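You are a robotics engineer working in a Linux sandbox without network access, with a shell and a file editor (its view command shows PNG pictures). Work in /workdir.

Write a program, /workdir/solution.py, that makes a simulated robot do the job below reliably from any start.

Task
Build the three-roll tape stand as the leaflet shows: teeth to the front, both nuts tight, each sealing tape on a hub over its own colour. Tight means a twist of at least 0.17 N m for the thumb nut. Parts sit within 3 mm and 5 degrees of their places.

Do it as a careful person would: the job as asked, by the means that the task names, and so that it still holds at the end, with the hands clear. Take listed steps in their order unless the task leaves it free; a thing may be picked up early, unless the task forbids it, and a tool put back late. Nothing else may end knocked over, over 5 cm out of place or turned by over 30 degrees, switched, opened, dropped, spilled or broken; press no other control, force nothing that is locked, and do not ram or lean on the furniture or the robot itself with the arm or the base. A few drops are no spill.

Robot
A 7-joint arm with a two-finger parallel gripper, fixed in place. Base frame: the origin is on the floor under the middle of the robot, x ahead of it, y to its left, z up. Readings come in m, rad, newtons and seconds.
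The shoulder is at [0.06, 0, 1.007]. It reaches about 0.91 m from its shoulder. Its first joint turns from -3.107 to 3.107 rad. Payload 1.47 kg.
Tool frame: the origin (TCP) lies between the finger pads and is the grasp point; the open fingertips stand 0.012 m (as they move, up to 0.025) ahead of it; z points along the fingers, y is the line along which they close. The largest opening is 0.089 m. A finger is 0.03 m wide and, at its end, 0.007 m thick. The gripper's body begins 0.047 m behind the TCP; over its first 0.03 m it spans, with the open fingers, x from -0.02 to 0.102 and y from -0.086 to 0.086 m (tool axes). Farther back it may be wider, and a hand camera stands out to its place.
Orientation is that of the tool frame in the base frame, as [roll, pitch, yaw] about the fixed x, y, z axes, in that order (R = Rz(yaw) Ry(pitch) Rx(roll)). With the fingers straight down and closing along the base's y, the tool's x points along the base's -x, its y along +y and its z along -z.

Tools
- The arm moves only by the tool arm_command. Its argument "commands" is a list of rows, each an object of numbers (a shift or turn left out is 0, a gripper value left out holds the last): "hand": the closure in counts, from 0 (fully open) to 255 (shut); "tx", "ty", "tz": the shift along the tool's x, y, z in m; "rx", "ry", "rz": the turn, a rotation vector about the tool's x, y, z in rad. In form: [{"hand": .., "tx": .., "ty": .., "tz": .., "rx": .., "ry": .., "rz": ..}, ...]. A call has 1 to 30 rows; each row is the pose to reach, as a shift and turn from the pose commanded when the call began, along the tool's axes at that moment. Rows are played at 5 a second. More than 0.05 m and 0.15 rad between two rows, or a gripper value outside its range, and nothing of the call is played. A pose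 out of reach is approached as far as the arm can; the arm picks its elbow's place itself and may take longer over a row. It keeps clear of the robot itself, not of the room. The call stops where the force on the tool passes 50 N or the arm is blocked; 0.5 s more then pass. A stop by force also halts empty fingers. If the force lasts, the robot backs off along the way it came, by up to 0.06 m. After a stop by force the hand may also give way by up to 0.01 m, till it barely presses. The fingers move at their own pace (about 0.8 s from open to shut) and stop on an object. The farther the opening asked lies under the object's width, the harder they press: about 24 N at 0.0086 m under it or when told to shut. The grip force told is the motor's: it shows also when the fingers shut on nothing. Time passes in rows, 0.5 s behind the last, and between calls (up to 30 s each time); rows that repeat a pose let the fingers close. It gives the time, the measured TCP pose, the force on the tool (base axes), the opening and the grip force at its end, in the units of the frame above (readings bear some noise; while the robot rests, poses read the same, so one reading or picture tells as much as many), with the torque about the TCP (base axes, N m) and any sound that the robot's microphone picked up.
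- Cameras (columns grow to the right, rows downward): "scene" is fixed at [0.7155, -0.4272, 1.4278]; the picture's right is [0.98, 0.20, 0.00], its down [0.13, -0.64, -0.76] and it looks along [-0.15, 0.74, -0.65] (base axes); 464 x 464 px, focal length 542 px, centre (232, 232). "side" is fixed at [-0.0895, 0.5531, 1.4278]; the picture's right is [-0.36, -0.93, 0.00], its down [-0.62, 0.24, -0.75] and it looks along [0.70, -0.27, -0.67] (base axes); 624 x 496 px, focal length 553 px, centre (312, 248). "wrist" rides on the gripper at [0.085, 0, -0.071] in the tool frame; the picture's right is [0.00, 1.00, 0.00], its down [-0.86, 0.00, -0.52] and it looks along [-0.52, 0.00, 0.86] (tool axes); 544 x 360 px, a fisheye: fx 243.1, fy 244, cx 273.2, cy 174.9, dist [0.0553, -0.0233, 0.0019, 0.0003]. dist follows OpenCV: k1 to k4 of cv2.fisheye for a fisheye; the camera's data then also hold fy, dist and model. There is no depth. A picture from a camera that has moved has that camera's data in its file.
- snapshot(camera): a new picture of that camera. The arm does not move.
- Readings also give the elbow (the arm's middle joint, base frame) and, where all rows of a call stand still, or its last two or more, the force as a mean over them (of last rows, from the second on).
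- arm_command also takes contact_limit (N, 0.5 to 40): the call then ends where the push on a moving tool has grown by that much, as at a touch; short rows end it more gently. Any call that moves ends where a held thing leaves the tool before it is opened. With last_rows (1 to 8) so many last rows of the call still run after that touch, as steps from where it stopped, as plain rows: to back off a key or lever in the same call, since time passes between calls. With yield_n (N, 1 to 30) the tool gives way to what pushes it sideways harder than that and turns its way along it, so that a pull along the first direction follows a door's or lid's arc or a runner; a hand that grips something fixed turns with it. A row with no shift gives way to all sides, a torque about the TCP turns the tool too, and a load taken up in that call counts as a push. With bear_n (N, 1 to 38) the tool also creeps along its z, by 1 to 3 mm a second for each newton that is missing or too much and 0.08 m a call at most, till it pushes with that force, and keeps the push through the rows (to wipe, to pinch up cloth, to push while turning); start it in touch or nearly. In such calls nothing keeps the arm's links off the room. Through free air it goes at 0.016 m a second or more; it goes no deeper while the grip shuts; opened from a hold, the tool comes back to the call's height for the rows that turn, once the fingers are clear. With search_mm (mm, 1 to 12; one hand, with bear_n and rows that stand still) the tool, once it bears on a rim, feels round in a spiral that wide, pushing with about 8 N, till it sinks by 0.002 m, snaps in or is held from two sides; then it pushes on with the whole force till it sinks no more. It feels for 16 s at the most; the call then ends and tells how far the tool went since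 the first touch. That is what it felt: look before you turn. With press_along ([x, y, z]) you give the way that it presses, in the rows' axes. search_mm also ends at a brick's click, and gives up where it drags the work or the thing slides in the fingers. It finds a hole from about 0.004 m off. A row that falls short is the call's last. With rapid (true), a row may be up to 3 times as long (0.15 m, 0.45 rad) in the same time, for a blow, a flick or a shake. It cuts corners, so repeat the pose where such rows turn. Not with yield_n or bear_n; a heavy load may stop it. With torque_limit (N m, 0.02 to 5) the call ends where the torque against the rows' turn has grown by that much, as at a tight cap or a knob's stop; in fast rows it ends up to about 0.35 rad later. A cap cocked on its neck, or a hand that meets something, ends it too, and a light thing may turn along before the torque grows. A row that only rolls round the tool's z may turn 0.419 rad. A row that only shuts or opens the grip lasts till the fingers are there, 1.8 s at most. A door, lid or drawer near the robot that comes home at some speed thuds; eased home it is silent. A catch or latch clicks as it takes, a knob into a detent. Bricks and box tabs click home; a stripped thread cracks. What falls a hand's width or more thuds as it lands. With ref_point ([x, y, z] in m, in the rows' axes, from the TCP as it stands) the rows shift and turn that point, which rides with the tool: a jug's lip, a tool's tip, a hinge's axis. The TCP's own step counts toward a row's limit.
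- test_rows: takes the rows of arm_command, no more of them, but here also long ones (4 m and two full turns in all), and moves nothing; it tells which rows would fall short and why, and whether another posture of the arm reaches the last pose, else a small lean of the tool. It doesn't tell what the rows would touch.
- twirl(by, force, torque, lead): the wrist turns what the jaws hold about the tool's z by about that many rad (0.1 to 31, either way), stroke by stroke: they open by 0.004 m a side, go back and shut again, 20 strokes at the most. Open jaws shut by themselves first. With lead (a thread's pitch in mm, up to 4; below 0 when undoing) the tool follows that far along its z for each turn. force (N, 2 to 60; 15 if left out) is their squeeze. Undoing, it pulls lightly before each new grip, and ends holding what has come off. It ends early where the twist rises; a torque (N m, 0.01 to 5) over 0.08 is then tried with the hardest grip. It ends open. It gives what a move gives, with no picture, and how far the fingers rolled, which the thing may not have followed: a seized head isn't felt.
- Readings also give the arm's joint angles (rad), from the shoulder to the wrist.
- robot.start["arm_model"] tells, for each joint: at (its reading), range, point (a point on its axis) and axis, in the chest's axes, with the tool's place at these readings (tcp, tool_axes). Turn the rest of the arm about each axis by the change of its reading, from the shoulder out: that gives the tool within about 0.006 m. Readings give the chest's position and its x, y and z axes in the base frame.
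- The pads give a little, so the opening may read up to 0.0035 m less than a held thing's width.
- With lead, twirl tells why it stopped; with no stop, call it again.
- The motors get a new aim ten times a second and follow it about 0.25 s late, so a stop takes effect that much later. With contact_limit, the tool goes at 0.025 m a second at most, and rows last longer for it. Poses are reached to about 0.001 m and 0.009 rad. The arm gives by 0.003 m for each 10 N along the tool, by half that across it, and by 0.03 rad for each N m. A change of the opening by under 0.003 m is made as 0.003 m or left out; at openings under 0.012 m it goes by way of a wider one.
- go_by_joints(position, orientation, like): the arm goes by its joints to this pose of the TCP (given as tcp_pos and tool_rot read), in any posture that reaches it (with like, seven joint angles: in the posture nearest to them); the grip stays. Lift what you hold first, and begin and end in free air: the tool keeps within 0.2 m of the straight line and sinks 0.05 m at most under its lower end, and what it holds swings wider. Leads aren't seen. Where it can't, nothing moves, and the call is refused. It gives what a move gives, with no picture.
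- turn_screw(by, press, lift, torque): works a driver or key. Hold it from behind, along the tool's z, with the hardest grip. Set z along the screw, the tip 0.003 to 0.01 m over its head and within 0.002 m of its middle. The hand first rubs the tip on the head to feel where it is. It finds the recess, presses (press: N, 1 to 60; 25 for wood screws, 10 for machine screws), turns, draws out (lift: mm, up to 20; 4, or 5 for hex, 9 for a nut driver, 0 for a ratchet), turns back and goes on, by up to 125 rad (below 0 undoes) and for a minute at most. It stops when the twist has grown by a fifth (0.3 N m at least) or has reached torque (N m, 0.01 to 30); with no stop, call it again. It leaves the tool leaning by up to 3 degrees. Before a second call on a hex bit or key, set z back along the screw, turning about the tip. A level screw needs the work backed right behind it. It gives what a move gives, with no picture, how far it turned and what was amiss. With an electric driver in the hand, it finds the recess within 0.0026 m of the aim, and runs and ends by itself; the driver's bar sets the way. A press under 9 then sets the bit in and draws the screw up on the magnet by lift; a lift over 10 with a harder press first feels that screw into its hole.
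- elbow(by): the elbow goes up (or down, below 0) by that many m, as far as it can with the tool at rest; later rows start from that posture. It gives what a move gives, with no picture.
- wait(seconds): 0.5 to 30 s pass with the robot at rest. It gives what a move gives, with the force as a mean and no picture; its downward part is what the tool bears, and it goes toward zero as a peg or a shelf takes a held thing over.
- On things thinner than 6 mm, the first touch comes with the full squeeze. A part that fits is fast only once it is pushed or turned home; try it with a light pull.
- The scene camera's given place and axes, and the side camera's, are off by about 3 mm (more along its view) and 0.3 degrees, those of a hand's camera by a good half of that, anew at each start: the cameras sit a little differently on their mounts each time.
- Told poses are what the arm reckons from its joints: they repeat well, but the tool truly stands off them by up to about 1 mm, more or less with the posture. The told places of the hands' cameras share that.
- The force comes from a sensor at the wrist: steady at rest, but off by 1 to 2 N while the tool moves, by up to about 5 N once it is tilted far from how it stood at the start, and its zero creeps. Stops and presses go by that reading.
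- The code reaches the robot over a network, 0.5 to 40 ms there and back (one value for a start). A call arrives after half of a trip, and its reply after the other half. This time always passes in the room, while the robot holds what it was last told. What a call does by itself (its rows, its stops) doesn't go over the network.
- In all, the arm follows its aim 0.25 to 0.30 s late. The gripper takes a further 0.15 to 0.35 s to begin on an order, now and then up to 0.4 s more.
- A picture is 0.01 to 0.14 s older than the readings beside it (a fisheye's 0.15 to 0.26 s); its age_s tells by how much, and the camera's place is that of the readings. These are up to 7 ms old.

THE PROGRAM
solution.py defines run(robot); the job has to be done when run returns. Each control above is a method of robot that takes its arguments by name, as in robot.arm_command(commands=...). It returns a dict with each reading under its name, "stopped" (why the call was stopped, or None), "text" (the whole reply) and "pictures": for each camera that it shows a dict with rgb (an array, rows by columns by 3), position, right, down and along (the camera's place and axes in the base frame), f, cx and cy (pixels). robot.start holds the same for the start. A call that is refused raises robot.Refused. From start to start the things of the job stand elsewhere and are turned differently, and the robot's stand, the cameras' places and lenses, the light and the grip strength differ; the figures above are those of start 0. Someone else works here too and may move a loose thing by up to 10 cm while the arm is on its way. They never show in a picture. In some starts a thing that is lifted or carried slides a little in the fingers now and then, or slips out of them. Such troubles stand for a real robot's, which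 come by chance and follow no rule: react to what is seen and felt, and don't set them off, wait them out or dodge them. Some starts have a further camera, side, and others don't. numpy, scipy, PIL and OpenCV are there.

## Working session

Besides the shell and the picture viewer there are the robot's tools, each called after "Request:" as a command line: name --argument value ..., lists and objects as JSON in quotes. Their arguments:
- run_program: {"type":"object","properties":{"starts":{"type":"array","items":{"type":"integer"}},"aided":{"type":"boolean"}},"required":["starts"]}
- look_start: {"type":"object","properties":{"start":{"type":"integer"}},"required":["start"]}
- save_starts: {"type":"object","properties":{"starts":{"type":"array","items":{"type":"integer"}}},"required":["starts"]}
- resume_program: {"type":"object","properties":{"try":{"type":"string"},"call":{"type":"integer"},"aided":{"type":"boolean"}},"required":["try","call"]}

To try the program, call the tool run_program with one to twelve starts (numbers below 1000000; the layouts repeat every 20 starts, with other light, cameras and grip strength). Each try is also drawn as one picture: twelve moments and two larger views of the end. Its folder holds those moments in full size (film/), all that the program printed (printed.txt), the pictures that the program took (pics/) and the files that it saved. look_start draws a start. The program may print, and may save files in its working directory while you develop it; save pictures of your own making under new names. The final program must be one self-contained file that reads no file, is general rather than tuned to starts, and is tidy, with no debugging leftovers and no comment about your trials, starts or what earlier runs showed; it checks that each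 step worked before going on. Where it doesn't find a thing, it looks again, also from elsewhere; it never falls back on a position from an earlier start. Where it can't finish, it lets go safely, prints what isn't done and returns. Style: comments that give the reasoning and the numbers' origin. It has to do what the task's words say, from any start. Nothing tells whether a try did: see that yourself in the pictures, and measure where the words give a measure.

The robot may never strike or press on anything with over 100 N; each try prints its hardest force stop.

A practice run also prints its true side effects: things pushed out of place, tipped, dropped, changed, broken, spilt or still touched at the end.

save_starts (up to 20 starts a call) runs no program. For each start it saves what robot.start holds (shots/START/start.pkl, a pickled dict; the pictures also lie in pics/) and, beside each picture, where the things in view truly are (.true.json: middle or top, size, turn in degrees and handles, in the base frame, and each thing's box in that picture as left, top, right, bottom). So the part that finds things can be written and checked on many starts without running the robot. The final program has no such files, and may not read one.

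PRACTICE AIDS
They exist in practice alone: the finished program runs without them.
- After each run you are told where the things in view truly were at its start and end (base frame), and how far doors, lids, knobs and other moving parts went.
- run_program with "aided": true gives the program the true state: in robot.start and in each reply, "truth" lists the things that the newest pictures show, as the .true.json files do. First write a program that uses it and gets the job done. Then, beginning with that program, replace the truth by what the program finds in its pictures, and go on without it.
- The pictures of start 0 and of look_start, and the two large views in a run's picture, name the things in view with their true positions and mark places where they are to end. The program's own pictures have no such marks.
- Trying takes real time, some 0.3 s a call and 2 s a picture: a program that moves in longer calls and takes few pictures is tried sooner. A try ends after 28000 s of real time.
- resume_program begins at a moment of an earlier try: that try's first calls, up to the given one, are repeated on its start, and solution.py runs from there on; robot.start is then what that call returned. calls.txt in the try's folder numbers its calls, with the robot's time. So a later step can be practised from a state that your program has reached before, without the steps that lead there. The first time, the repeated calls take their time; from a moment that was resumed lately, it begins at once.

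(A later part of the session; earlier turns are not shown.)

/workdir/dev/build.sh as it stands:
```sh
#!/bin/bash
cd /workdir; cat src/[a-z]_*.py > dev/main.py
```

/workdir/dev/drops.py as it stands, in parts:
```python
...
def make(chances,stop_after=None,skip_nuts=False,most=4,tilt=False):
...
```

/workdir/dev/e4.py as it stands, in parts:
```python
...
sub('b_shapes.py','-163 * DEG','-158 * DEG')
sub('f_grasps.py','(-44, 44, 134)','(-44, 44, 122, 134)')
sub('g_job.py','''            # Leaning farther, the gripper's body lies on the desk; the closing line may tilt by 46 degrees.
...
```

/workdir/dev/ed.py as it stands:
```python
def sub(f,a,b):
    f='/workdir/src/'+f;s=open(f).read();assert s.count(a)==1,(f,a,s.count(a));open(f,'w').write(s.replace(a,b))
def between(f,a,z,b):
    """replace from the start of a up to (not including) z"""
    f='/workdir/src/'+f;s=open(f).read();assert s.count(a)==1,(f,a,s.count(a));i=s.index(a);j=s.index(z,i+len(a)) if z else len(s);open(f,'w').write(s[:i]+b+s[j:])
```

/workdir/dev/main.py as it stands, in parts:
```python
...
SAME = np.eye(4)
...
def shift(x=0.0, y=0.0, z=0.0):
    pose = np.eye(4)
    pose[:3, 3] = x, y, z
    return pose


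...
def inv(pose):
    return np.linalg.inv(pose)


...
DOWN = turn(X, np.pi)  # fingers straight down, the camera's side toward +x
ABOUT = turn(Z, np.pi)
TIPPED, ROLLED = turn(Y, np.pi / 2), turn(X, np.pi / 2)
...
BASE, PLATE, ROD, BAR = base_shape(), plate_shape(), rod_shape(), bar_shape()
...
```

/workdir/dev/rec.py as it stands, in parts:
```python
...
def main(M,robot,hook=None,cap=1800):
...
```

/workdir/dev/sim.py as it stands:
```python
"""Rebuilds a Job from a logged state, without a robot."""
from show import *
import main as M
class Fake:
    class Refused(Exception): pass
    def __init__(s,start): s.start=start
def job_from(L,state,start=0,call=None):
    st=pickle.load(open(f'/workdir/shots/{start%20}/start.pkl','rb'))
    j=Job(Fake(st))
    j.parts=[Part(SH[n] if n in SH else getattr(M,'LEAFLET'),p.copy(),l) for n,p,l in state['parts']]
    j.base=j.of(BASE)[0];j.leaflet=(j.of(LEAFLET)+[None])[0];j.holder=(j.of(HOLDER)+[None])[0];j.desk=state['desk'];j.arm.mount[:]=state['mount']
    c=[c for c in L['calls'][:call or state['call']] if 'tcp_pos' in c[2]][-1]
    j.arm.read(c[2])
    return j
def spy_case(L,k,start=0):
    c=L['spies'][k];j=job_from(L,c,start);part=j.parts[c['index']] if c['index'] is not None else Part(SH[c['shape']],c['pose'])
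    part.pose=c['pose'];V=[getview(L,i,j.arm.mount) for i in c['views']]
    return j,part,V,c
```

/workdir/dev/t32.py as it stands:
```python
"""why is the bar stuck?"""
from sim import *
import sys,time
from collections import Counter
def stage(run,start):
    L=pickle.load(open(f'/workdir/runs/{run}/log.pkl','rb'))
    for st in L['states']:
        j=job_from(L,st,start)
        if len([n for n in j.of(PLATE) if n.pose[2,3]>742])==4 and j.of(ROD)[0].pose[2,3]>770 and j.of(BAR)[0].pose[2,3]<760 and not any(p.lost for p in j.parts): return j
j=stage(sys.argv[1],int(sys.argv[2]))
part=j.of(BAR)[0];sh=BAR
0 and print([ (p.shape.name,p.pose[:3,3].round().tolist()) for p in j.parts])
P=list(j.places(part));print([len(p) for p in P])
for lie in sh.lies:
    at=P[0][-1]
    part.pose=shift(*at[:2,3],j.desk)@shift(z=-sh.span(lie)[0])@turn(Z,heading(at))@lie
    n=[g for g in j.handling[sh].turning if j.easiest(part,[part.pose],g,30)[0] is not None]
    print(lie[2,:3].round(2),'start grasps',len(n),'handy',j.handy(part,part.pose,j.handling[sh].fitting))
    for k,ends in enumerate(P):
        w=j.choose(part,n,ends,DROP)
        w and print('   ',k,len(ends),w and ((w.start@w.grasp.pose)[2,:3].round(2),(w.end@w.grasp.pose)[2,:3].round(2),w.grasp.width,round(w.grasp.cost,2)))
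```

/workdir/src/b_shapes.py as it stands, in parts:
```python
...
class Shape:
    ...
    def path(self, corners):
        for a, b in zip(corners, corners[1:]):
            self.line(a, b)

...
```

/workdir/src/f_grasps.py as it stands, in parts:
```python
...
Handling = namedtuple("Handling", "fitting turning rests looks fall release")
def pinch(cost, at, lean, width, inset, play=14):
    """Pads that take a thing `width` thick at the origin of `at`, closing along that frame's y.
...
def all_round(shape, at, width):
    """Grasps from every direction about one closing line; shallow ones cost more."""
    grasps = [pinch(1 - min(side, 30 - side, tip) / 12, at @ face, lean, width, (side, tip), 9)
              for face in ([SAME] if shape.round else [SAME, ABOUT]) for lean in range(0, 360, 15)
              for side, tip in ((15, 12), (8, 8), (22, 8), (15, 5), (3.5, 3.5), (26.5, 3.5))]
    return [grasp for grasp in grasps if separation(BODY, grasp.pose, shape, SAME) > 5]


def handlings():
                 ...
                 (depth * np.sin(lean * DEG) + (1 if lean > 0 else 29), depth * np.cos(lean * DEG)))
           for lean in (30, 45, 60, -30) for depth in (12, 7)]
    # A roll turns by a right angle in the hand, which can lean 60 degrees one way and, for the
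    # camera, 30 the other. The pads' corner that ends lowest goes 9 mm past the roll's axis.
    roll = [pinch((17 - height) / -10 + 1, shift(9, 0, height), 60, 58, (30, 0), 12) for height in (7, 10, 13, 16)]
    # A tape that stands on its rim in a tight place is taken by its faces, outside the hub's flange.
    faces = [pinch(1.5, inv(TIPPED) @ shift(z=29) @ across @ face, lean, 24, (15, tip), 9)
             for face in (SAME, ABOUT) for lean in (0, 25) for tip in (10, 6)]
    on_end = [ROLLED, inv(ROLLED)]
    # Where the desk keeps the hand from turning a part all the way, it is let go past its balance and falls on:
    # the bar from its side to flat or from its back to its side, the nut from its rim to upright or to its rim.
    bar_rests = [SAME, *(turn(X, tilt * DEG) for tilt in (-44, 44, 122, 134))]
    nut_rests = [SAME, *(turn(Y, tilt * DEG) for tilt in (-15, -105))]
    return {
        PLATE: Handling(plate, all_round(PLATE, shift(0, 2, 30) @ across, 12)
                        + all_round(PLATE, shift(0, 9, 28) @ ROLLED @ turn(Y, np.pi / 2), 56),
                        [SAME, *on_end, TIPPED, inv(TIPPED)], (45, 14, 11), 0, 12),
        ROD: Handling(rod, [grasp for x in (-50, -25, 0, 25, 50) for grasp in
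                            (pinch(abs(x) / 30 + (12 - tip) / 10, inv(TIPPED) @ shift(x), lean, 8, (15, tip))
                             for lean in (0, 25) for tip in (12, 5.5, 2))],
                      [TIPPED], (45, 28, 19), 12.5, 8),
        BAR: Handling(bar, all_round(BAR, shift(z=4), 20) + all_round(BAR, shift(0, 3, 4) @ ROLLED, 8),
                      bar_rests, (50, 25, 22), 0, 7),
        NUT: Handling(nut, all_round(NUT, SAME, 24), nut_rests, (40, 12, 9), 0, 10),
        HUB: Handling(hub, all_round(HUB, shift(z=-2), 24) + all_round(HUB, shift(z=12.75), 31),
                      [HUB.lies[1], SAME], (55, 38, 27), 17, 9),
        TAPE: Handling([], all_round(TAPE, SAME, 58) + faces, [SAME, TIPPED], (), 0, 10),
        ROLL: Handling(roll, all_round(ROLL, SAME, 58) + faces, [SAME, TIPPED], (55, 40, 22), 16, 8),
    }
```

```bash
cd /workdir/dev && export OMP_NUM_THREADS=1 && python - <<'E'
from ed import *
sub('f_grasps.py','''        BAR: Handling(bar, all_round(BAR, shift(z=4), 20) + all_round(BAR, shift(0, 3, 4) @ ROLLED, 8),
''','''        BAR: Handling(bar, all_round(BAR, shift(z=4), 20) + all_round(BAR, shift(0, 3, 4) @ ROLLED, 8) + on_back,
''')
sub('f_grasps.py','''    on_end = [ROLLED, inv(ROLLED)]
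''','''    # A bar on its back slopes down to the desk, which leaves room for just the tips of the pads.
    on_back = [pinch(1, shift(z=2) @ DOWN @ face, 0, 20, (15, 2), 6) for face in (SAME, ABOUT)]
    on_end = [ROLLED, inv(ROLLED)]
''')
E
cd /workdir && sh dev/build.sh && cd dev && (python t32.py 032_start77 17 > /tmp/a.txt & python t32.py 032_start72 12 > /tmp/b.txt; wait); cat /tmp/a.txt /tmp/b.txt
```

```text
[6, 0, 8, 5, 5, 7, 4, 4, 5, 0, 6, 6, 0, 6, 6]
[0. 0. 1.] start grasps 7 handy True
    0 6 (array([ 0.,  0., -1.]), array([ 0.,  0., -1.]), 20, 0.71)
    2 8 (array([ 0.,  0., -1.]), array([ 0.,  0., -1.]), 20, 0.71)
    3 5 (array([ 0.,  0., -1.]), array([-0.  , -0.69, -0.72]), 20, 0.71)
    4 5 (array([ 0.,  0., -1.]), array([-0.  , -0.69, -0.72]), 20, 0.71)
    5 7 (array([ 0.,  0., -1.]), array([-0.  , -0.69, -0.72]), 20, 0.71)
    6 4 (array([ 0.,  0., -1.]), array([ 0.  ,  0.69, -0.72]), 20, 0.71)
    7 4 (array([ 0.,  0., -1.]), array([ 0.  ,  0.69, -0.72]), 20, 0.71)
    8 5 (array([ 0.,  0., -1.]), array([ 0.  ,  0.69, -0.72]), 20, 0.71)
[0. 1. 0.] start grasps 42 handy False
    6 4 (array([-0., -0., -1.]), array([-0.  , -0.72, -0.69]), 8, 0.33)
    7 4 (array([-0., -0., -1.]), array([-0.  , -0.72, -0.69]), 8, 0.33)
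    8 5 (array([-0., -0., -1.]), array([-0.  , -0.72, -0.69]), 8, 0.33)
    10 6 (array([-0., -0., -1.]), array([-0.  ,  0.53, -0.85]), 8, 0.33)
    11 6 (array([-0., -0., -1.]), array([-0.  ,  0.53, -0.85]), 8, 0.33)
    13 6 (array([-0., -0., -1.]), array([-0.  ,  0.69, -0.72]), 8, 0.33)
    14 6 (array([-0., -0., -1.]), array([-0.  ,  0.69, -0.72]), 8, 0.33)
[-0. -1.  0.] start grasps 10 handy False
    3 5 (array([ 0.,  0., -1.]), array([ 0.  ,  0.72, -0.69]), 8, 0.71)
    4 5 (array([ 0.,  0., -1.]), array([ 0.  ,  0.72, -0.69]), 8, 0.71)
    5 7 (array([ 0.,  0., -1.]), array([ 0.  ,  0.72, -0.69]), 8, 0.71)
[ 0.   -0.37 -0.93] start grasps 2 handy False
    10 6 (array([ 0.  ,  0.37, -0.93]), array([-0.  , -0.85, -0.53]), 20, 1)
    11 6 (array([ 0.  ,  0.37, -0.93]), array([-0.  , -0.85, -0.53]), 20, 1)
    13 6 (array([ 0.  ,  0.37, -0.93]), array([-0.  , -0.72, -0.69]), 20, 1)
    14 6 (array([ 0.  ,  0.37, -0.93]), array([-0.  , -0.72, -0.69]), 20, 1)
[10, 0, 10, 9, 9, 9, 9, 9, 9, 0, 9, 9, 0, 9, 9]
[0. 0. 1.] start grasps 12 handy True
    0 10 (array([ 0.,  0., -1.]), array([ 0.,  0., -1.]), 20, 0.71)
    2 10 (array([ 0.,  0., -1.]), array([ 0.,  0., -1.]), 20, 0.71)
    3 9 (array([ 0.,  0., -1.]), array([-0.  , -0.69, -0.72]), 20, 0.71)
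    4 9 (array([ 0.,  0., -1.]), array([-0.  , -0.69, -0.72]), 20, 0.71)
    5 9 (array([ 0.,  0., -1.]), array([-0.  , -0.69, -0.72]), 20, 0.71)
    6 9 (array([ 0.,  0., -1.]), array([ 0.  ,  0.69, -0.72]), 20, 0.71)
    7 9 (array([ 0.,  0., -1.]), array([ 0.  ,  0.69, -0.72]), 20, 0.71)
    8 9 (array([ 0.,  0., -1.]), array([ 0.  ,  0.69, -0.72]), 20, 0.71)
[0. 1. 0.] start grasps 46 handy False
    6 9 (array([-0., -0., -1.]), array([-0.  , -0.72, -0.69]), 8, 0.33)
    7 9 (array([-0., -0., -1.]), array([-0.  , -0.72, -0.69]), 8, 0.33)
    8 9 (array([-0., -0., -1.]), array([-0.  , -0.72, -0.69]), 8, 0.33)
    10 9 (array([-0., -0., -1.]), array([-0.  ,  0.53, -0.85]), 8, 0.33)
    11 9 (array([-0., -0., -1.]), array([-0.  ,  0.53, -0.85]), 8, 0.33)
    13 9 (array([-0., -0., -1.]), array([-0.  ,  0.69, -0.72]), 8, 0.33)
    14 9 (array([-0., -0., -1.]), array([-0.  ,  0.69, -0.72]), 8, 0.33)
[-0. -1.  0.] start grasps 15 handy False
    3 9 (array([-0.,  0., -1.]), array([ 0.  ,  0.72, -0.69]), 8, 0.71)
    4 9 (array([-0.,  0., -1.]), array([ 0.  ,  0.72, -0.69]), 8, 0.71)
    5 9 (array([-0.,  0., -1.]), array([ 0.  ,  0.72, -0.69]), 8, 0.71)
[ 0.   -0.37 -0.93] start grasps 1 handy False
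    10 9 (array([ 0.  , -0.37, -0.93]), array([ 0.  ,  0.85, -0.53]), 20, 1)
    11 9 (array([ 0.  , -0.37, -0.93]), array([ 0.  ,  0.85, -0.53]), 20, 1)
    13 9 (array([ 0.  , -0.37, -0.93]), array([ 0.  ,  0.72, -0.69]), 20, 1)
    14 9 (array([ 0.  , -0.37, -0.93]), array([ 0.  ,  0.72, -0.69]), 20, 1)
```

```bash
cd /workdir && cat > solution.py <<'E'
import sys; sys.path.insert(0,'/workdir/dev')
import rec,main,drops
def run(robot): rec.main(main,robot,drops.make({'tear bar':1,'guide rod':0.5},stop_after=['bar','rod','plate'],tilt=True),cap=2400)
E
cat dev/ev2.sh
```

```text
#!/bin/sh
# ev2.sh RUN firstcall [n] [width]: the events from that call on, with real seconds
grep -vE "refit.*[0-9] $|  best |  stays |  feel left [0-3]\.|  offer True|  held .*[0-9] $|ADVANCE|dropped on purpose" /workdir/runs/$1*/log.txt | awk -v c=$2 '/^\[/{n=substr($1,2)+0} n>=c' | sed -E 's/\[([0-9]+) v([0-9]+) ([0-9]+)s\]/\1 v\2 \3s/; s/\. / /g; s/\.\]/]/g; s/ +/ /g; s/-0\.0/0/g; s/([0-9])\.0([],])/\1\2/g' | uniq | cut -c1-${4:-125} | head -n ${3:-30}
```

Request:
run_program --starts '[140,141,142,143,147,148,152,154,155,159]' --aided true

```text
start 140: the program ran to its end; ended at 1053 s after 597 calls; force stops 1, the hardest at 50 N; side effects: none; picture: runs/040_start140/film.png
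truly, at the start (base frame, m): tape stand base middle [0.628, 0.269, 0.769], turned 118.0 degrees; cheek plate middle [0.418, 0.555, 0.764], turned -36.0 degrees; cheek plate middle [0.447, 0.534, 0.764], turned -36.0 degrees; cheek plate middle [0.476, 0.513, 0.764], turned 144.0 degrees; cheek plate middle [0.505, 0.492, 0.764], turned -36.0 degrees; sealing tape middle [0.778, 0.061, 0.767], turned -51.0 degrees; roll hub middle [0.661, 0.062, 0.756], turned -51.0 degrees; sealing tape middle [0.847, 0.118, 0.767], turned -51.0 degrees; roll hub middle [0.731, 0.119, 0.756], turned -51.0 degrees; sealing tape middle [0.708, 0.004, 0.767], turned -51.0 degrees; roll hub middle [0.801, 0.176, 0.756], turned -51.0 degrees; guide rod middle [0.352, 0.419, 0.75], turned -39.0 degrees; tear bar middle [0.321, 0.38, 0.754], turned -39.0 degrees; thumb nut middle [0.419, 0.197, 0.737], turned -133.0 degrees; thumb nut middle [0.599, 0.084, 0.737], turned -1.0 degrees; bar holder middle [0.335, 0.397, 0.74], turned -39.0 degrees
truly, at the end (base frame, m): tape stand base middle [0.628, 0.269, 0.769], turned 119.0 degrees; cheek plate middle [0.659, 0.214, 0.772], turned 119.0 degrees; cheek plate middle [0.638, 0.25, 0.772], turned 119.0 degrees; cheek plate middle [0.618, 0.288, 0.772], turned 119.0 degrees; cheek plate middle [0.598, 0.325, 0.772], turned 119.0 degrees; sealing tape middle [0.778, 0.061, 0.767], turned -51.0 degrees; roll hub middle [0.661, 0.062, 0.756], turned -51.0 degrees; sealing tape middle [0.847, 0.118, 0.767], turned -51.0 degrees; roll hub middle [0.731, 0.119, 0.756], turned -51.0 degrees; sealing tape middle [0.708, 0.004, 0.767], turned -51.0 degrees; roll hub middle [0.801, 0.176, 0.756], turned -51.0 degrees; guide rod middle [0.648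, 0.279, 0.782], turned -61.0 degrees; tear bar middle [0.673, 0.292, 0.796], turned 119.0 degrees; thumb nut middle [0.419, 0.197, 0.737], turned -133.0 degrees; thumb nut middle [0.599, 0.084, 0.737], turned -1.0 degrees; tape stand leaflet middle [0.804, 0.465, 0.863], turned -47.0 degrees
The tape stand is built.

start 141: the program ran to its end; ended at 517 s after 337 calls; force stops 0; side effects: none; picture: runs/040_start141/film.png
truly, at the start (base frame, m): tape stand base middle [0.532, 0.342, 0.769], turned 149.0 degrees; cheek plate middle [0.345, 0.602, 0.764], turned -53.0 degrees; cheek plate middle [0.366, 0.573, 0.764], turned -53.0 degrees; cheek plate middle [0.388, 0.544, 0.764], turned 127.0 degrees; cheek plate middle [0.409, 0.515, 0.764], turned -53.0 degrees; sealing tape middle [0.686, 0.123, 0.767], turned -48.0 degrees; roll hub middle [0.57, 0.119, 0.756], turned -48.0 degrees; sealing tape middle [0.753, 0.183, 0.767], turned -48.0 degrees; roll hub middle [0.637, 0.179, 0.756], turned -48.0 degrees; sealing tape middle [0.619, 0.064, 0.767], turned -48.0 degrees; roll hub middle [0.704, 0.239, 0.756], turned -48.0 degrees; guide rod middle [0.253, 0.454, 0.75], turned -41.0 degrees; tear bar middle [0.221, 0.417, 0.754], turned -41.0 degrees; thumb nut middle [0.439, 0.243, 0.737], turned 179.0 degrees; thumb nut middle [0.374, 0.211, 0.737], turned -76.0 degrees; roll holder middle [0.668, 0.144, 0.742], turned -48.0 degrees
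truly, at the end (base frame, m): tape stand base middle [0.532, 0.342, 0.769], turned 149.0 degrees; cheek plate middle [0.586, 0.31, 0.772], turned 149.0 degrees; cheek plate middle [0.55, 0.331, 0.772], turned 149.0 degrees; cheek plate middle [0.514, 0.353, 0.772], turned 149.0 degrees; cheek plate middle [0.479, 0.375, 0.772], turned 149.0 degrees; sealing tape middle [0.686, 0.123, 0.767], turned -48.0 degrees; roll hub middle [0.57, 0.119, 0.756], turned -48.0 degrees; sealing tape middle [0.753, 0.183, 0.767], turned -48.0 degrees; roll hub middle [0.637, 0.179, 0.756], turned -48.0 degrees; sealing tape middle [0.619, 0.064, 0.767], turned -48.0 degrees; roll hub middle [0.704, 0.239, 0.756], turned -48.0 degrees; guide rod middle [0.544, 0.361, 0.782], turned -31.0 degrees; tear bar middle [0.558, 0.385, 0.796], turned 149.0 degrees; thumb nut middle [0.439, 0.243, 0.737], turned 179.0 degrees; thumb nut middle [0.374, 0.211, 0.737], turned -76.0 degrees; tape stand leaflet middle [0.72, 0.529, 0.863], turned -38.0 degrees
The tape stand is built.

start 142: the program ran to its end; ended at 986 s after 613 calls; force stops 0; side effects: none; picture: runs/040_start142/film.png
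truly, at the start (base frame, m): tape stand base middle [0.578, 0.342, 0.769], turned -42.0 degrees; cheek plate middle [0.369, 0.579, 0.764], turned -49.0 degrees; cheek plate middle [0.393, 0.552, 0.764], turned -49.0 degrees; cheek plate middle [0.416, 0.524, 0.764], turned 131.0 degrees; cheek plate middle [0.44, 0.497, 0.764], turned -49.0 degrees; sealing tape middle [0.727, 0.146, 0.767], turned -38.0 degrees; roll hub middle [0.614, 0.12, 0.756], turned -38.0 degrees; sealing tape middle [0.782, 0.217, 0.767], turned -38.0 degrees; roll hub middle [0.669, 0.191, 0.756], turned -38.0 degrees; sealing tape middle [0.672, 0.074, 0.767], turned -38.0 degrees; roll hub middle [0.724, 0.262, 0.756], turned -38.0 degrees; guide rod middle [0.319, 0.384, 0.75], turned -47.0 degrees; tear bar middle [0.282, 0.35, 0.754], turned -47.0 degrees; thumb nut middle [0.513, 0.25, 0.737], turned 52.0 degrees; thumb nut middle [0.468, 0.227, 0.737], turned -58.0 degrees; bar holder middle [0.299, 0.365, 0.74], turned -47.0 degrees
truly, at the end (base frame, m): tape stand base middle [0.564, 0.349, 0.769], turned -48.0 degrees; cheek plate middle [0.523, 0.396, 0.772], turned -48.0 degrees; cheek plate middle [0.551, 0.366, 0.772], turned -48.0 degrees; cheek plate middle [0.579, 0.334, 0.772], turned -48.0 degrees; cheek plate middle [0.606, 0.302, 0.772], turned -48.0 degrees; sealing tape middle [0.727, 0.146, 0.767], turned -38.0 degrees; roll hub middle [0.614, 0.12, 0.756], turned -38.0 degrees; sealing tape middle [0.782, 0.217, 0.767], turned -38.0 degrees; roll hub middle [0.669, 0.191, 0.756], turned -38.0 degrees; sealing tape middle [0.672, 0.074, 0.767], turned -38.0 degrees; roll hub middle [0.724, 0.262, 0.756], turned -38.0 degrees; guide rod middle [0.549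, 0.334, 0.782], turned -48.0 degrees; tear bar middle [0.526, 0.317, 0.796], turned -48.0 degrees; thumb nut middle [0.513, 0.25, 0.737], turned 52.0 degrees; thumb nut middle [0.468, 0.227, 0.737], turned -58.0 degrees; tape stand leaflet middle [0.688, 0.586, 0.863], turned -38.0 degrees
The tape stand is built.

start 143: the program ran to its end; ended at 1364 s after 712 calls; force stops 0; side effects: ts bar on the floor; picture: runs/040_start143/film.png
truly, at the start (base frame, m): tape stand base middle [0.504, -0.159, 0.769], turned -15.0 degrees; cheek plate middle [0.531, 0.169, 0.764], turned -89.0 degrees; cheek plate middle [0.532, 0.133, 0.764], turned -89.0 degrees; cheek plate middle [0.533, 0.097, 0.764], turned 91.0 degrees; cheek plate middle [0.534, 0.061, 0.764], turned -89.0 degrees; sealing tape middle [0.43, -0.429, 0.767], turned -86.0 degrees; roll hub middle [0.335, -0.361, 0.756], turned -86.0 degrees; sealing tape middle [0.52, -0.424, 0.767], turned -86.0 degrees; roll hub middle [0.425, -0.355, 0.756], turned -86.0 degrees; sealing tape middle [0.34, -0.435, 0.767], turned -86.0 degrees; roll hub middle [0.515, -0.35, 0.756], turned -86.0 degrees; guide rod middle [0.35, 0.114, 0.75], turned -91.0 degrees; tear bar middle [0.3, 0.114, 0.754], turned -91.0 degrees; thumb nut middle [0.327, -0.151, 0.737], turned -135.0 degrees; thumb nut middle [0.297, -0.201, 0.737], turned -124.0 degrees; roll holder middle [0.428, -0.401, 0.742], turned -86.0 degrees
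truly, at the end (base frame, m): tape stand base middle [0.504, -0.159, 0.769], turned -15.0 degrees; cheek plate middle [0.443, -0.143, 0.772], turned -15.0 degrees; cheek plate middle [0.484, -0.153, 0.772], turned -15.0 degrees; cheek plate middle [0.525, -0.164, 0.772], turned -15.0 degrees; cheek plate middle [0.565, -0.176, 0.772], turned -15.0 degrees; sealing tape middle [0.43, -0.429, 0.767], turned -86.0 degrees; roll hub middle [0.335, -0.361, 0.756], turned -86.0 degrees; sealing tape middle [0.52, -0.424, 0.767], turned -86.0 degrees; roll hub middle [0.425, -0.355, 0.756], turned -86.0 degrees; sealing tape middle [0.34, -0.435, 0.767], turned -86.0 degrees; roll hub middle [0.515, -0.35, 0.756], turned -86.0 degrees; guide rod middle [0.499, -0.18, 0.782], turned -15.0 degrees; tear bar middle [0.155, 0.173, 0.119], turned -160.0 degrees; thumb nut middle [0.327, -0.151, 0.737], turned -135.0 degrees; thumb nut middle [0.297, -0.201, 0.737], turned -124.0 degrees; bar holder middle [0.322, 0.114, 0.74], turned -91.0 degrees
truly, parts that move: teal mailer right inner wall turns from 90 (shut) to 0 (open) degrees: 0 at the start, 0 to 0 on the way, 0 at the end; teal mailer right front ear turns from 90 (shut) to 0 (open) degrees: -0 at the start, -0 to -0 on the way, -0 at the end
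FAILED TimeoutError('real time cap')
TimeoutError: real time cap

start 147: the program ran to its end; ended at 1438 s after 533 calls; force stops 0; side effects: none; picture: runs/040_start147/film.png
truly, at the start (base frame, m): tape stand base middle [0.562, 0.301, 0.769], turned 132.0 degrees; cheek plate middle [0.362, 0.558, 0.764], turned -56.0 degrees; cheek plate middle [0.382, 0.528, 0.764], turned -56.0 degrees; cheek plate middle [0.403, 0.498, 0.764], turned 124.0 degrees; cheek plate middle [0.423, 0.469, 0.764], turned -56.0 degrees; sealing tape middle [0.7, 0.08, 0.767], turned -45.0 degrees; roll hub middle [0.584, 0.069, 0.756], turned -45.0 degrees; sealing tape middle [0.764, 0.143, 0.767], turned -45.0 degrees; roll hub middle [0.648, 0.132, 0.756], turned -45.0 degrees; sealing tape middle [0.636, 0.016, 0.767], turned -45.0 degrees; roll hub middle [0.711, 0.196, 0.756], turned -45.0 degrees; guide rod middle [0.296, 0.398, 0.75], turned -46.0 degrees; tear bar middle [0.261, 0.364, 0.754], turned -46.0 degrees; thumb nut middle [0.462, 0.218, 0.737], turned -163.0 degrees; thumb nut middle [0.409, 0.166, 0.737], turned -14.0 degrees; bar holder middle [0.276, 0.379, 0.74], turned -46.0 degrees
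truly, at the end (base frame, m): tape stand base middle [0.562, 0.301, 0.769], turned 132.0 degrees; cheek plate middle [0.604, 0.255, 0.772], turned 132.0 degrees; cheek plate middle [0.576, 0.286, 0.772], turned 132.0 degrees; cheek plate middle [0.395, 0.47, 0.75], turned 123.0 degrees; cheek plate middle [0.411, 0.402, 0.736], turned -57.0 degrees; sealing tape middle [0.7, 0.08, 0.767], turned -45.0 degrees; roll hub middle [0.584, 0.069, 0.756], turned -45.0 degrees; sealing tape middle [0.764, 0.143, 0.767], turned -45.0 degrees; roll hub middle [0.648, 0.132, 0.756], turned -45.0 degrees; sealing tape middle [0.636, 0.016, 0.767], turned -45.0 degrees; roll hub middle [0.711, 0.196, 0.756], turned -45.0 degrees; guide rod middle [0.296, 0.398, 0.75], turned -46.0 degrees; tear bar middle [0.261, 0.364, 0.754], turned -46.0 degrees; thumb nut middle [0.462, 0.218, 0.737], turned -163.0 degrees; thumb nut middle [0.409, 0.166, 0.737], turned -14.0 degrees; cheek holder middle [0.372, 0.501, 0.737], turned -57.0 degrees
FAILED TimeoutError('real time cap')
TimeoutError: real time cap

start 148: the program ran to its end; ended at 455 s after 334 calls; force stops 0; side effects: none; picture: runs/040_start148/film.png
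truly, at the start (base frame, m): tape stand base middle [0.693, 0.268, 0.769], turned 157.0 degrees; cheek plate middle [0.439, 0.504, 0.764], turned -49.0 degrees; cheek plate middle [0.463, 0.477, 0.764], turned -49.0 degrees; cheek plate middle [0.487, 0.45, 0.764], turned 131.0 degrees; cheek plate middle [0.51, 0.422, 0.764], turned -49.0 degrees; sealing tape middle [0.829, 0.03, 0.767], turned -52.0 degrees; roll hub middle [0.713, 0.033, 0.756], turned -52.0 degrees; sealing tape middle [0.9, 0.085, 0.767], turned -52.0 degrees; roll hub middle [0.784, 0.088, 0.756], turned -52.0 degrees; sealing tape middle [0.758, -0.025, 0.767], turned -52.0 degrees; roll hub middle [0.855, 0.143, 0.756], turned -52.0 degrees; guide rod middle [0.395, 0.353, 0.75], turned -50.0 degrees; tear bar middle [0.357, 0.321, 0.754], turned -50.0 degrees; thumb nut middle [0.5, 0.219, 0.737], turned -22.0 degrees; thumb nut middle [0.534, 0.179, 0.737], turned 141.0 degrees
truly, at the end (base frame, m): tape stand base middle [0.633, 0.235, 0.769], turned 118.0 degrees; cheek plate middle [0.663, 0.18, 0.772], turned 118.0 degrees; cheek plate middle [0.643, 0.216, 0.772], turned 118.0 degrees; cheek plate middle [0.623, 0.253, 0.772], turned 118.0 degrees; cheek plate middle [0.604, 0.291, 0.772], turned 119.0 degrees; sealing tape middle [0.829, 0.03, 0.767], turned -52.0 degrees; roll hub middle [0.713, 0.033, 0.756], turned -52.0 degrees; sealing tape middle [0.9, 0.085, 0.767], turned -52.0 degrees; roll hub middle [0.784, 0.088, 0.756], turned -52.0 degrees; sealing tape middle [0.758, -0.025, 0.767], turned -52.0 degrees; roll hub middle [0.855, 0.143, 0.756], turned -52.0 degrees; guide rod middle [0.654, 0.244, 0.782], turned -62.0 degrees; tear bar middle [0.677, 0.259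, 0.796], turned 118.0 degrees; thumb nut middle [0.5, 0.219, 0.737], turned -22.0 degrees; thumb nut middle [0.534, 0.179, 0.737], turned 141.0 degrees; roll holder middle [0.812, 0.052, 0.742], turned -52.0 degrees
The tape stand is built.

start 152: the program ran to its end; ended at 493 s after 336 calls; force stops 0; side effects: none; picture: runs/040_start152/film.png
truly, at the start (base frame, m): tape stand base middle [0.5, 0.292, 0.769], turned 159.0 degrees; cheek plate middle [0.28, 0.545, 0.764], turned -49.0 degrees; cheek plate middle [0.304, 0.518, 0.764], turned -49.0 degrees; cheek plate middle [0.328, 0.491, 0.764], turned 131.0 degrees; cheek plate middle [0.351, 0.464, 0.764], turned -49.0 degrees; sealing tape middle [0.62, 0.03, 0.767], turned -50.0 degrees; roll hub middle [0.504, 0.029, 0.756], turned -50.0 degrees; sealing tape middle [0.689, 0.087, 0.767], turned -50.0 degrees; roll hub middle [0.573, 0.087, 0.756], turned -50.0 degrees; sealing tape middle [0.551, -0.028, 0.767], turned -50.0 degrees; roll hub middle [0.642, 0.144, 0.756], turned -50.0 degrees; guide rod middle [0.212, 0.416, 0.75], turned -49.0 degrees; tear bar middle [0.175, 0.384, 0.754], turned -49.0 degrees; thumb nut middle [0.293, 0.225, 0.737], turned 117.0 degrees; thumb nut middle [0.421, 0.171, 0.737], turned 76.0 degrees; tape stand leaflet middle [0.659, 0.479, 0.863], turned -48.0 degrees
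truly, at the end (base frame, m): tape stand base middle [0.5, 0.292, 0.769], turned 159.0 degrees; cheek plate middle [0.559, 0.27, 0.772], turned 159.0 degrees; cheek plate middle [0.52, 0.285, 0.772], turned 159.0 degrees; cheek plate middle [0.48, 0.299, 0.772], turned 159.0 degrees; cheek plate middle [0.441, 0.314, 0.772], turned 159.0 degrees; sealing tape middle [0.62, 0.03, 0.767], turned -50.0 degrees; roll hub middle [0.504, 0.029, 0.756], turned -50.0 degrees; sealing tape middle [0.689, 0.087, 0.767], turned -50.0 degrees; roll hub middle [0.573, 0.087, 0.756], turned -50.0 degrees; sealing tape middle [0.551, -0.028, 0.767], turned -50.0 degrees; roll hub middle [0.642, 0.144, 0.756], turned -50.0 degrees; guide rod middle [0.507, 0.312, 0.782], turned -21.0 degrees; tear bar middle [0.518, 0.338, 0.796], turned 159.0 degrees; thumb nut middle [0.293, 0.225, 0.737], turned 117.0 degrees; thumb nut middle [0.421, 0.171, 0.737], turned 76.0 degrees; tape stand leaflet middle [0.659, 0.479, 0.863], turned -48.0 degrees
The tape stand is built.

start 154: the program ran to its end; ended at 1064 s after 627 calls; force stops 0; side effects: none; picture: runs/040_start154/film.png
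truly, at the start (base frame, m): tape stand base middle [0.568, 0.231, 0.769], turned -55.0 degrees; cheek plate middle [0.414, 0.479, 0.764], turned -38.0 degrees; cheek plate middle [0.442, 0.457, 0.764], turned -38.0 degrees; cheek plate middle [0.47, 0.434, 0.764], turned 142.0 degrees; cheek plate middle [0.498, 0.412, 0.764], turned -38.0 degrees; sealing tape middle [0.764, 0.083, 0.767], turned -46.0 degrees; roll hub middle [0.648, 0.074, 0.756], turned -46.0 degrees; sealing tape middle [0.829, 0.146, 0.767], turned -46.0 degrees; roll hub middle [0.712, 0.137, 0.756], turned -46.0 degrees; sealing tape middle [0.699, 0.021, 0.767], turned -46.0 degrees; roll hub middle [0.777, 0.199, 0.756], turned -46.0 degrees; guide rod middle [0.324, 0.371, 0.75], turned -54.0 degrees; tear bar middle [0.284, 0.342, 0.754], turned -54.0 degrees; thumb nut middle [0.491, 0.076, 0.737], turned 58.0 degrees; thumb nut middle [0.55, 0.061, 0.737], turned -45.0 degrees
truly, at the end (base frame, m): tape stand base middle [0.568, 0.231, 0.769], turned -55.0 degrees; cheek plate middle [0.532, 0.282, 0.772], turned -55.0 degrees; cheek plate middle [0.557, 0.248, 0.772], turned -55.0 degrees; cheek plate middle [0.58, 0.214, 0.772], turned -55.0 degrees; cheek plate middle [0.604, 0.179, 0.772], turned -55.0 degrees; sealing tape middle [0.764, 0.083, 0.767], turned -46.0 degrees; roll hub middle [0.648, 0.074, 0.756], turned -46.0 degrees; sealing tape middle [0.829, 0.146, 0.767], turned -46.0 degrees; roll hub middle [0.712, 0.137, 0.756], turned -46.0 degrees; sealing tape middle [0.699, 0.021, 0.767], turned -46.0 degrees; roll hub middle [0.777, 0.199, 0.756], turned -46.0 degrees; guide rod middle [0.55, 0.218, 0.782], turned 125.0 degrees; tear bar middle [0.527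, 0.203, 0.796], turned -55.0 degrees; thumb nut middle [0.491, 0.076, 0.737], turned 58.0 degrees; thumb nut middle [0.55, 0.061, 0.737], turned -45.0 degrees; roll holder middle [0.744, 0.103, 0.742], turned -46.0 degrees
The tape stand is built.

start 155: the program ran to its end; ended at 678 s after 448 calls; force stops 0; side effects: none; picture: runs/040_start155/film.png
truly, at the start (base frame, m): tape stand base middle [0.531, 0.341, 0.769], turned 61.0 degrees; cheek plate middle [0.337, 0.544, 0.764], turned -26.0 degrees; cheek plate middle [0.369, 0.528, 0.764], turned -26.0 degrees; cheek plate middle [0.401, 0.512, 0.764], turned 154.0 degrees; cheek plate middle [0.433, 0.496, 0.764], turned -26.0 degrees; sealing tape middle [0.673, 0.138, 0.767], turned -57.0 degrees; roll hub middle [0.557, 0.15, 0.756], turned -57.0 degrees; sealing tape middle [0.748, 0.188, 0.767], turned -57.0 degrees; roll hub middle [0.632, 0.2, 0.756], turned -57.0 degrees; sealing tape middle [0.598, 0.088, 0.767], turned -57.0 degrees; roll hub middle [0.707, 0.249, 0.756], turned -57.0 degrees; guide rod middle [0.269, 0.433, 0.75], turned -46.0 degrees; tear bar middle [0.233, 0.399, 0.754], turned -46.0 degrees; thumb nut middle [0.359, 0.23, 0.737], turned -144.0 degrees; thumb nut middle [0.379, 0.168, 0.737], turned -101.0 degrees; bar holder middle [0.249, 0.414, 0.74], turned -46.0 degrees
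truly, at the end (base frame, m): tape stand base middle [0.499, 0.313, 0.769], turned 75.0 degrees; cheek plate middle [0.483, 0.252, 0.772], turned 75.0 degrees; cheek plate middle [0.493, 0.293, 0.772], turned 75.0 degrees; cheek plate middle [0.505, 0.333, 0.772], turned 75.0 degrees; cheek plate middle [0.515, 0.374, 0.772], turned 75.0 degrees; sealing tape middle [0.673, 0.138, 0.767], turned -57.0 degrees; roll hub middle [0.557, 0.15, 0.756], turned -57.0 degrees; sealing tape middle [0.748, 0.188, 0.767], turned -57.0 degrees; roll hub middle [0.632, 0.2, 0.756], turned -57.0 degrees; sealing tape middle [0.598, 0.088, 0.767], turned -57.0 degrees; roll hub middle [0.707, 0.249, 0.756], turned -57.0 degrees; guide rod middle [0.52, 0.307, 0.782], turned 75.0 degrees; tear bar middle [0.546, 0.299, 0.796], turned 75.0 degrees; thumb nut middle [0.359, 0.23, 0.737], turned -144.0 degrees; thumb nut middle [0.379, 0.168, 0.737], turned -101.0 degrees; roll holder middle [0.657, 0.161, 0.742], turned -57.0 degrees
The tape stand is built.

start 159: the program ran to its end; ended at 506 s after 357 calls; force stops 0; side effects: none; picture: runs/040_start159/film.png
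truly, at the start (base frame, m): tape stand base middle [0.561, 0.335, 0.769], turned -64.0 degrees; cheek plate middle [0.335, 0.611, 0.764], turned -29.0 degrees; cheek plate middle [0.366, 0.593, 0.764], turned -29.0 degrees; cheek plate middle [0.398, 0.576, 0.764], turned 151.0 degrees; cheek plate middle [0.429, 0.558, 0.764], turned -29.0 degrees; sealing tape middle [0.747, 0.162, 0.767], turned -53.0 degrees; roll hub middle [0.631, 0.166, 0.756], turned -53.0 degrees; sealing tape middle [0.819, 0.216, 0.767], turned -53.0 degrees; roll hub middle [0.702, 0.221, 0.756], turned -53.0 degrees; sealing tape middle [0.675, 0.107, 0.767], turned -53.0 degrees; roll hub middle [0.774, 0.275, 0.756], turned -53.0 degrees; guide rod middle [0.267, 0.474, 0.75], turned -30.0 degrees; tear bar middle [0.242, 0.431, 0.754], turned -30.0 degrees; thumb nut middle [0.381, 0.291, 0.737], turned -21.0 degrees; thumb nut middle [0.508, 0.144, 0.737], turned 4.0 degrees; bar holder middle [0.253, 0.45, 0.74], turned -30.0 degrees
truly, at the end (base frame, m): tape stand base middle [0.561, 0.335, 0.769], turned -64.0 degrees; cheek plate middle [0.533, 0.392, 0.772], turned -64.0 degrees; cheek plate middle [0.552, 0.354, 0.772], turned -64.0 degrees; cheek plate middle [0.57, 0.316, 0.772], turned -64.0 degrees; cheek plate middle [0.589, 0.279, 0.772], turned -64.0 degrees; sealing tape middle [0.747, 0.162, 0.767], turned -53.0 degrees; roll hub middle [0.631, 0.166, 0.756], turned -53.0 degrees; sealing tape middle [0.819, 0.216, 0.767], turned -53.0 degrees; roll hub middle [0.702, 0.221, 0.756], turned -53.0 degrees; sealing tape middle [0.675, 0.107, 0.767], turned -53.0 degrees; roll hub middle [0.774, 0.275, 0.756], turned -53.0 degrees; guide rod middle [0.541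, 0.326, 0.782], turned 116.0 degrees; tear bar middle [0.516, 0.313, 0.796], turned -64.0 degrees; thumb nut middle [0.381, 0.291, 0.737], turned -21.0 degrees; thumb nut middle [0.508, 0.144, 0.737], turned 4.0 degrees; roll holder middle [0.73, 0.184, 0.742], turned -53.0 degrees
The tape stand is built.
```

```bash
cd /workdir; sh dev/ev2.sh 040_start147 60 90 150
```

```text
61 v11 192s spy 3 r 450 roll holder [679 100 731] up [0, 0, 1] 0.70 
76 v14 279s spy 4 r 400 thumb nut [461 218 737] up [0, 0, 1] 0.66 err [-1 -0 0] tilt 0
76 v14 284s spy 5 r 400 thumb nut [408 166 737] up [0, 0, 1] 0.61 err [-1 -0 0] tilt 0
77 v14 291s choose cheek plate ('cost 0.0 w12 lean 0/0 room 2.1', [604, 255, 744], [0, 0, 1])
98 v18 312s held cheek plate [-1.2 -1.3 3 -0.5 3.8 0.5] 0.70 w12.0 err [-1 -0 -0] tilt 0 SLID
111 v20 323s choose cheek plate ('cost 0.0 w12 lean 0/0 room 2.1', [576, 286, 744], [0, 0, 1])
126 v23 344s held cheek plate [-0.1 0.6 3.6 0.4 9.3 1.6] 0.71 w12.0 err [-1 1 -1] tilt 1 SLID
146 v26 373s choose cheek plate ('cost 0.0 w12 lean 0/0 room 2.1', [547, 317, 744], [0, 0, 1])
 STOP 158 arm_command stopped in row 5: the held thing left the tool; the commanded pose is now the measured one
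Trying again: the arm was stopped: stopped in row 5: the held thing left the tool; the commanded pose is now the measured one
174 v31 404s GONE cheek plate 3 0.13/0.22 [ -2 -3 -6 -15 34 -42] err [ 11 -14 8] tilt 61
174 v31 404s GONE cheek plate 3 0.12/0.15 [ 0 1 4 24 -51 3] err [-10 14 117] tilt 61
174 v31 492s spy 6 r 160 cheek plate [397 503 742] up [0.88, 0, 0.48] 0.58 err [-0 -0 -1] tilt 61
190 v34 654s spy 7 r 160 cheek plate [423 467 757] up [-0.92, 0, -0.39] 0.71 err [-1 -0 0] tilt 113
191 v34 663s choose cheek plate None
191 v34 665s choose cheek plate None
191 v34 667s choose cheek plate None
191 v34 671s choose cheek plate None
191 v34 675s choose cheek plate None
191 v34 680s choose cheek plate None
191 v34 682s choose cheek plate None
191 v34 684s choose cheek plate None
191 v34 685s choose cheek plate None
191 v34 689s choose cheek plate None
191 v34 698s choose cheek plate None
191 v34 702s choose cheek plate None
191 v34 708s choose cheek plate None
191 v34 712s choose cheek plate None
191 v34 714s choose cheek plate None
199 v34 735s RAKE cheek plate True [397 503 742] [-16 -11 0]
215 v37 746s refit plate rack [0 0 0 0 0 0] 0.30 WEAK 
215 v37 755s spy 8 r 120 plate rack [376 503 731] up [0, 0, 1] 0.46 
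216 v37 759s choose cheek plate None
216 v37 760s choose cheek plate None
216 v37 765s choose cheek plate None
216 v37 770s choose cheek plate None
216 v37 774s choose cheek plate None
216 v37 782s choose cheek plate None
216 v37 785s choose cheek plate None
216 v37 787s choose cheek plate None
216 v37 789s choose cheek plate None
216 v37 793s choose cheek plate None
216 v37 798s choose cheek plate None
216 v37 800s choose cheek plate None
216 v37 803s choose cheek plate None
216 v37 804s choose cheek plate None
216 v37 806s choose cheek plate None
224 v37 823s RAKE cheek plate True [381 492 742] [-16 -11 0]
240 v40 833s refit plate rack [-0 0 0 0 0 -0] 0.29 WEAK 
240 v40 838s spy 9 r 120 plate rack [361 493 732] up [0, 0, 1] 0.37 
240 v40 839s GONE cheek plate 3 0.53/0.62 [ 2 0 2 -28 -22 9] err [-1 0 2] tilt 111
240 v40 924s spy 10 r 160 cheek plate [363 483 743] up [0.9, 0, 0.44] 0.61 err [-1 -0 -1] tilt 64
257 v43 946s choose cheek plate None
257 v43 947s choose cheek plate None
257 v43 951s choose cheek plate None
257 v43 960s choose cheek plate None
257 v43 964s choose cheek plate None
257 v43 973s choose cheek plate None
257 v43 976s choose cheek plate None
257 v43 978s choose cheek plate None
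257 v43 979s choose cheek plate None
257 v43 982s choose cheek plate None
257 v43 990s choose cheek plate None
257 v43 993s choose cheek plate None
257 v43 999s choose cheek plate None
257 v43 1003s choose cheek plate None
257 v43 1005s choose cheek plate None
264 v43 1022s RAKE cheek plate True [361 483 742] [17 10 0]
281 v46 1035s GONE cheek plate 3 0.19/0.33 [ -4 6 0 -14 2 21] err [-10 -3 0] tilt 111
281 v46 1126s spy 11 r 160 cheek plate [405 453 755] up [-0.94, 0.01, -0.35] 0.62 err [-1 -0 -1] tilt 111
297 v49 1247s spy 12 r 160 cheek plate [379 493 744] up [0.9, 0, 0.43] 0.62 err [-0 -0 -0] tilt 65
298 v49 1256s choose cheek plate None
298 v49 1257s choose cheek plate None
298 v49 1259s choose cheek plate None
298 v49 1264s choose cheek plate None
298 v49 1267s choose cheek plate None
298 v49 1271s choose cheek plate None
298 v49 1272s choose cheek plate None
298 v49 1273s choose cheek plate None
298 v49 1274s choose cheek plate None
298 v49 1276s choose cheek plate None
298 v49 1279s choose cheek plate None
298 v49 1285s choose cheek plate None
298 v49 1294s choose cheek plate None
298 v49 1297s choose cheek plate None
298 v49 1300s choose cheek plate None
306 v49 1320s RAKE cheek plate True [406 452 757] [-16 -11 0]
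322 v52 1332s GONE cheek plate 3 0.31/0.40 [ 2 0 1 -14 -131 33] err [-1 2 6] tilt 90
322 v52 1411s spy 13 r 160 cheek plate [378 493 750] up [1, 0, 0] 0.68 err [-0 -0 -0] tilt 90
338 v55 1435s GONE cheek plate 3 0.33/0.40 [ -5 0 0 -13 -56 30] err [-1 2 6] tilt 90
```

```bash
cd /workdir && grep -n DROP runs/040_start143/log.txt; sh dev/ev2.sh 040_start143 190 50 150; grep -n "STOP\|NEWKEY" runs/040_start140/log.txt
```

```text
157:[404 v66 732s] DROP tear bar f 0.56 [403. -86. 904.]
210 v37 459s GONE cheek plate 3 0.04/0.12 [ 0 -2 9 -25 -23 0] err [ 1 -23 121] tilt 90
210 v37 516s spy 6 r 160 cheek plate [532 57 749] up [1, 0, 0] 0.70 err [-0 1 -1] tilt 90
211 v37 526s choose cheek plate None
211 v37 530s choose cheek plate None
211 v37 531s choose cheek plate None
211 v37 538s choose cheek plate ('cost 0.7 w56 lean -45/45 room 0.2', [571, -19, 789], [0, 1, 0])
256 v44 576s choose cheek plate None
256 v44 600s choose cheek plate ('cost 0.0 w12 lean 45/-45 room 27.9', [511, -19, 729], [0, 0, 1])
REFUSED go_by_joints it found no way there; nothing moved {'position': [0.5349217120231966, 0006041854696757411, 0.9180130857543384], 'like': [0451584
287 v48 631s feel left 4.2 calls 2 [-0.7 -0.6 0.7]
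308 v51 647s choose cheek plate ('cost 0.0 w12 lean 0/0 room 28.0', [565, -175, 743], [0, 0, 1])
341 v57 681s choose guide rod ('cost 0.0 w8 lean 45/45 room 5.1', [498, -180, 782], [-1, 0, 0])
REFUSED go_by_joints it found no way there; nothing moved {'position': [0.4913383681145657, -0.1773081598083956, 0.8731880650068901], 'like': [-0.5585
374 v62 710s feel left 4.6 calls 2 [-1 0 -0.6]
380 v63 715s choose tear bar ('cost 0.6 w20 lean 0/0 room 12.3', [490, -206, 788], [0, 0, 1])
404 v66 732s DROP tear bar f 0.56 [403 -86 904]
425 v69 746s GONE guide rod 3 0.25/0.26 [ 2 -1 0 -9 -15 0] err [-1 0 -0] tilt 9
425 v69 746s GONE tear bar 3 0.07/0.08 [ 0 0 -1 7 -12 2] err [26 -5 78] tilt 59
425 v69 858s spy 7 r 160 tear bar [400 -94 774] up [-0.33, 0.82, -0.48] 0.56 err [ 6 2 -4] tilt 59
442 v72 880s choose tear bar None
442 v72 882s choose tear bar None
442 v72 883s choose tear bar None
442 v72 884s choose tear bar None
442 v72 886s choose tear bar None
442 v72 887s choose tear bar None
442 v72 889s choose tear bar ('cost 0.0 w8 lean 19/-0 room 2.8', [300, 115, 753], [0, 0.7, 0.7])
466 v76 913s feel left 6.7 calls 2 [-0.4 0.1 1.6]
NEWKEY 469 arm_command heard thud, thud, thud
486 v79 930s GONE tear bar 3 0.07/0.11 [-4 1 1 18 -6 8] err [161 -49 635] tilt 94
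486 v79 1051s spy 8 r 160 tear bar [250 120 740] up [0.01, -0.98, -0.2] 0.39 err [125 -44 619] tilt 94
501 v82 1324s spy 9 r 300 tear bar [264 155 756] up [0, -0.86, 0.51] 0.25 err [124 -11 641] tilt 94
515 v85 1426s spy 10 r 100 tear bar [250 146 745] up [05, -0.99, 0.14] 0.24 err [108 -23 627] tilt 94
516 v85 1439s choose tear bar None
516 v85 1440s choose tear bar None
516 v85 1441s choose tear bar None
516 v85 1443s choose tear bar ('cost 0.7 w8 lean 15/10 room -0.7', [300, 115, 754], [0, -0.7, 0.7])
Trying again: the fingers missed the tear bar
544 v90 1469s choose tear bar None
544 v90 1472s choose tear bar None
544 v90 1473s choose tear bar None
544 v90 1475s choose tear bar ('cost 0.7 w8 lean -0/0 room -0.7', [300, 115, 754], [0, -0.7, 0.7])
Trying again: the fingers missed the tear bar
571 v95 1609s spy 11 r 160 tear bar [249 109 740] up [0, -1, 0] 0.30 err [100 -59 621] tilt 95
587 v98 1764s spy 12 r 300 tear bar [264 145 756] up [01, -0.86, 0.51] 0.27 err [116 -25 641] tilt 94
601 v101 1826s spy 13 r 100 tear bar [250 154 742] up [01, -0.99, 0.11] 0.24 err [ 99 -15 624] tilt 94
615 v104 1972s spy 14 r 300 tear bar [256 187 753] up [0, -0.96, 0.28] 0.29 err [104 17 637] tilt 94
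629 v107 2034s spy 15 r 100 tear bar [250 171 740] up [02, -0.99, 0.14] 0.27 err [ 95 -2 623] tilt 95
630 v107 2048s choose tear bar None
630 v107 2049s choose tear bar None
630 v107 2050s choose tear bar None
72:   STOP 177 arm_command stopped in row 3: it sank and bears again, or is held from two sides; the commanded pose i
79:   STOP 193 arm_command stopped in row 3: it sank and bears again, or is held from two sides; the commanded pose i
95:   STOP 232 arm_command stopped in row 3: it sank and bears again, or is held from two sides; the commanded pose i
121:NEWKEY 296 arm_command heard thud
```

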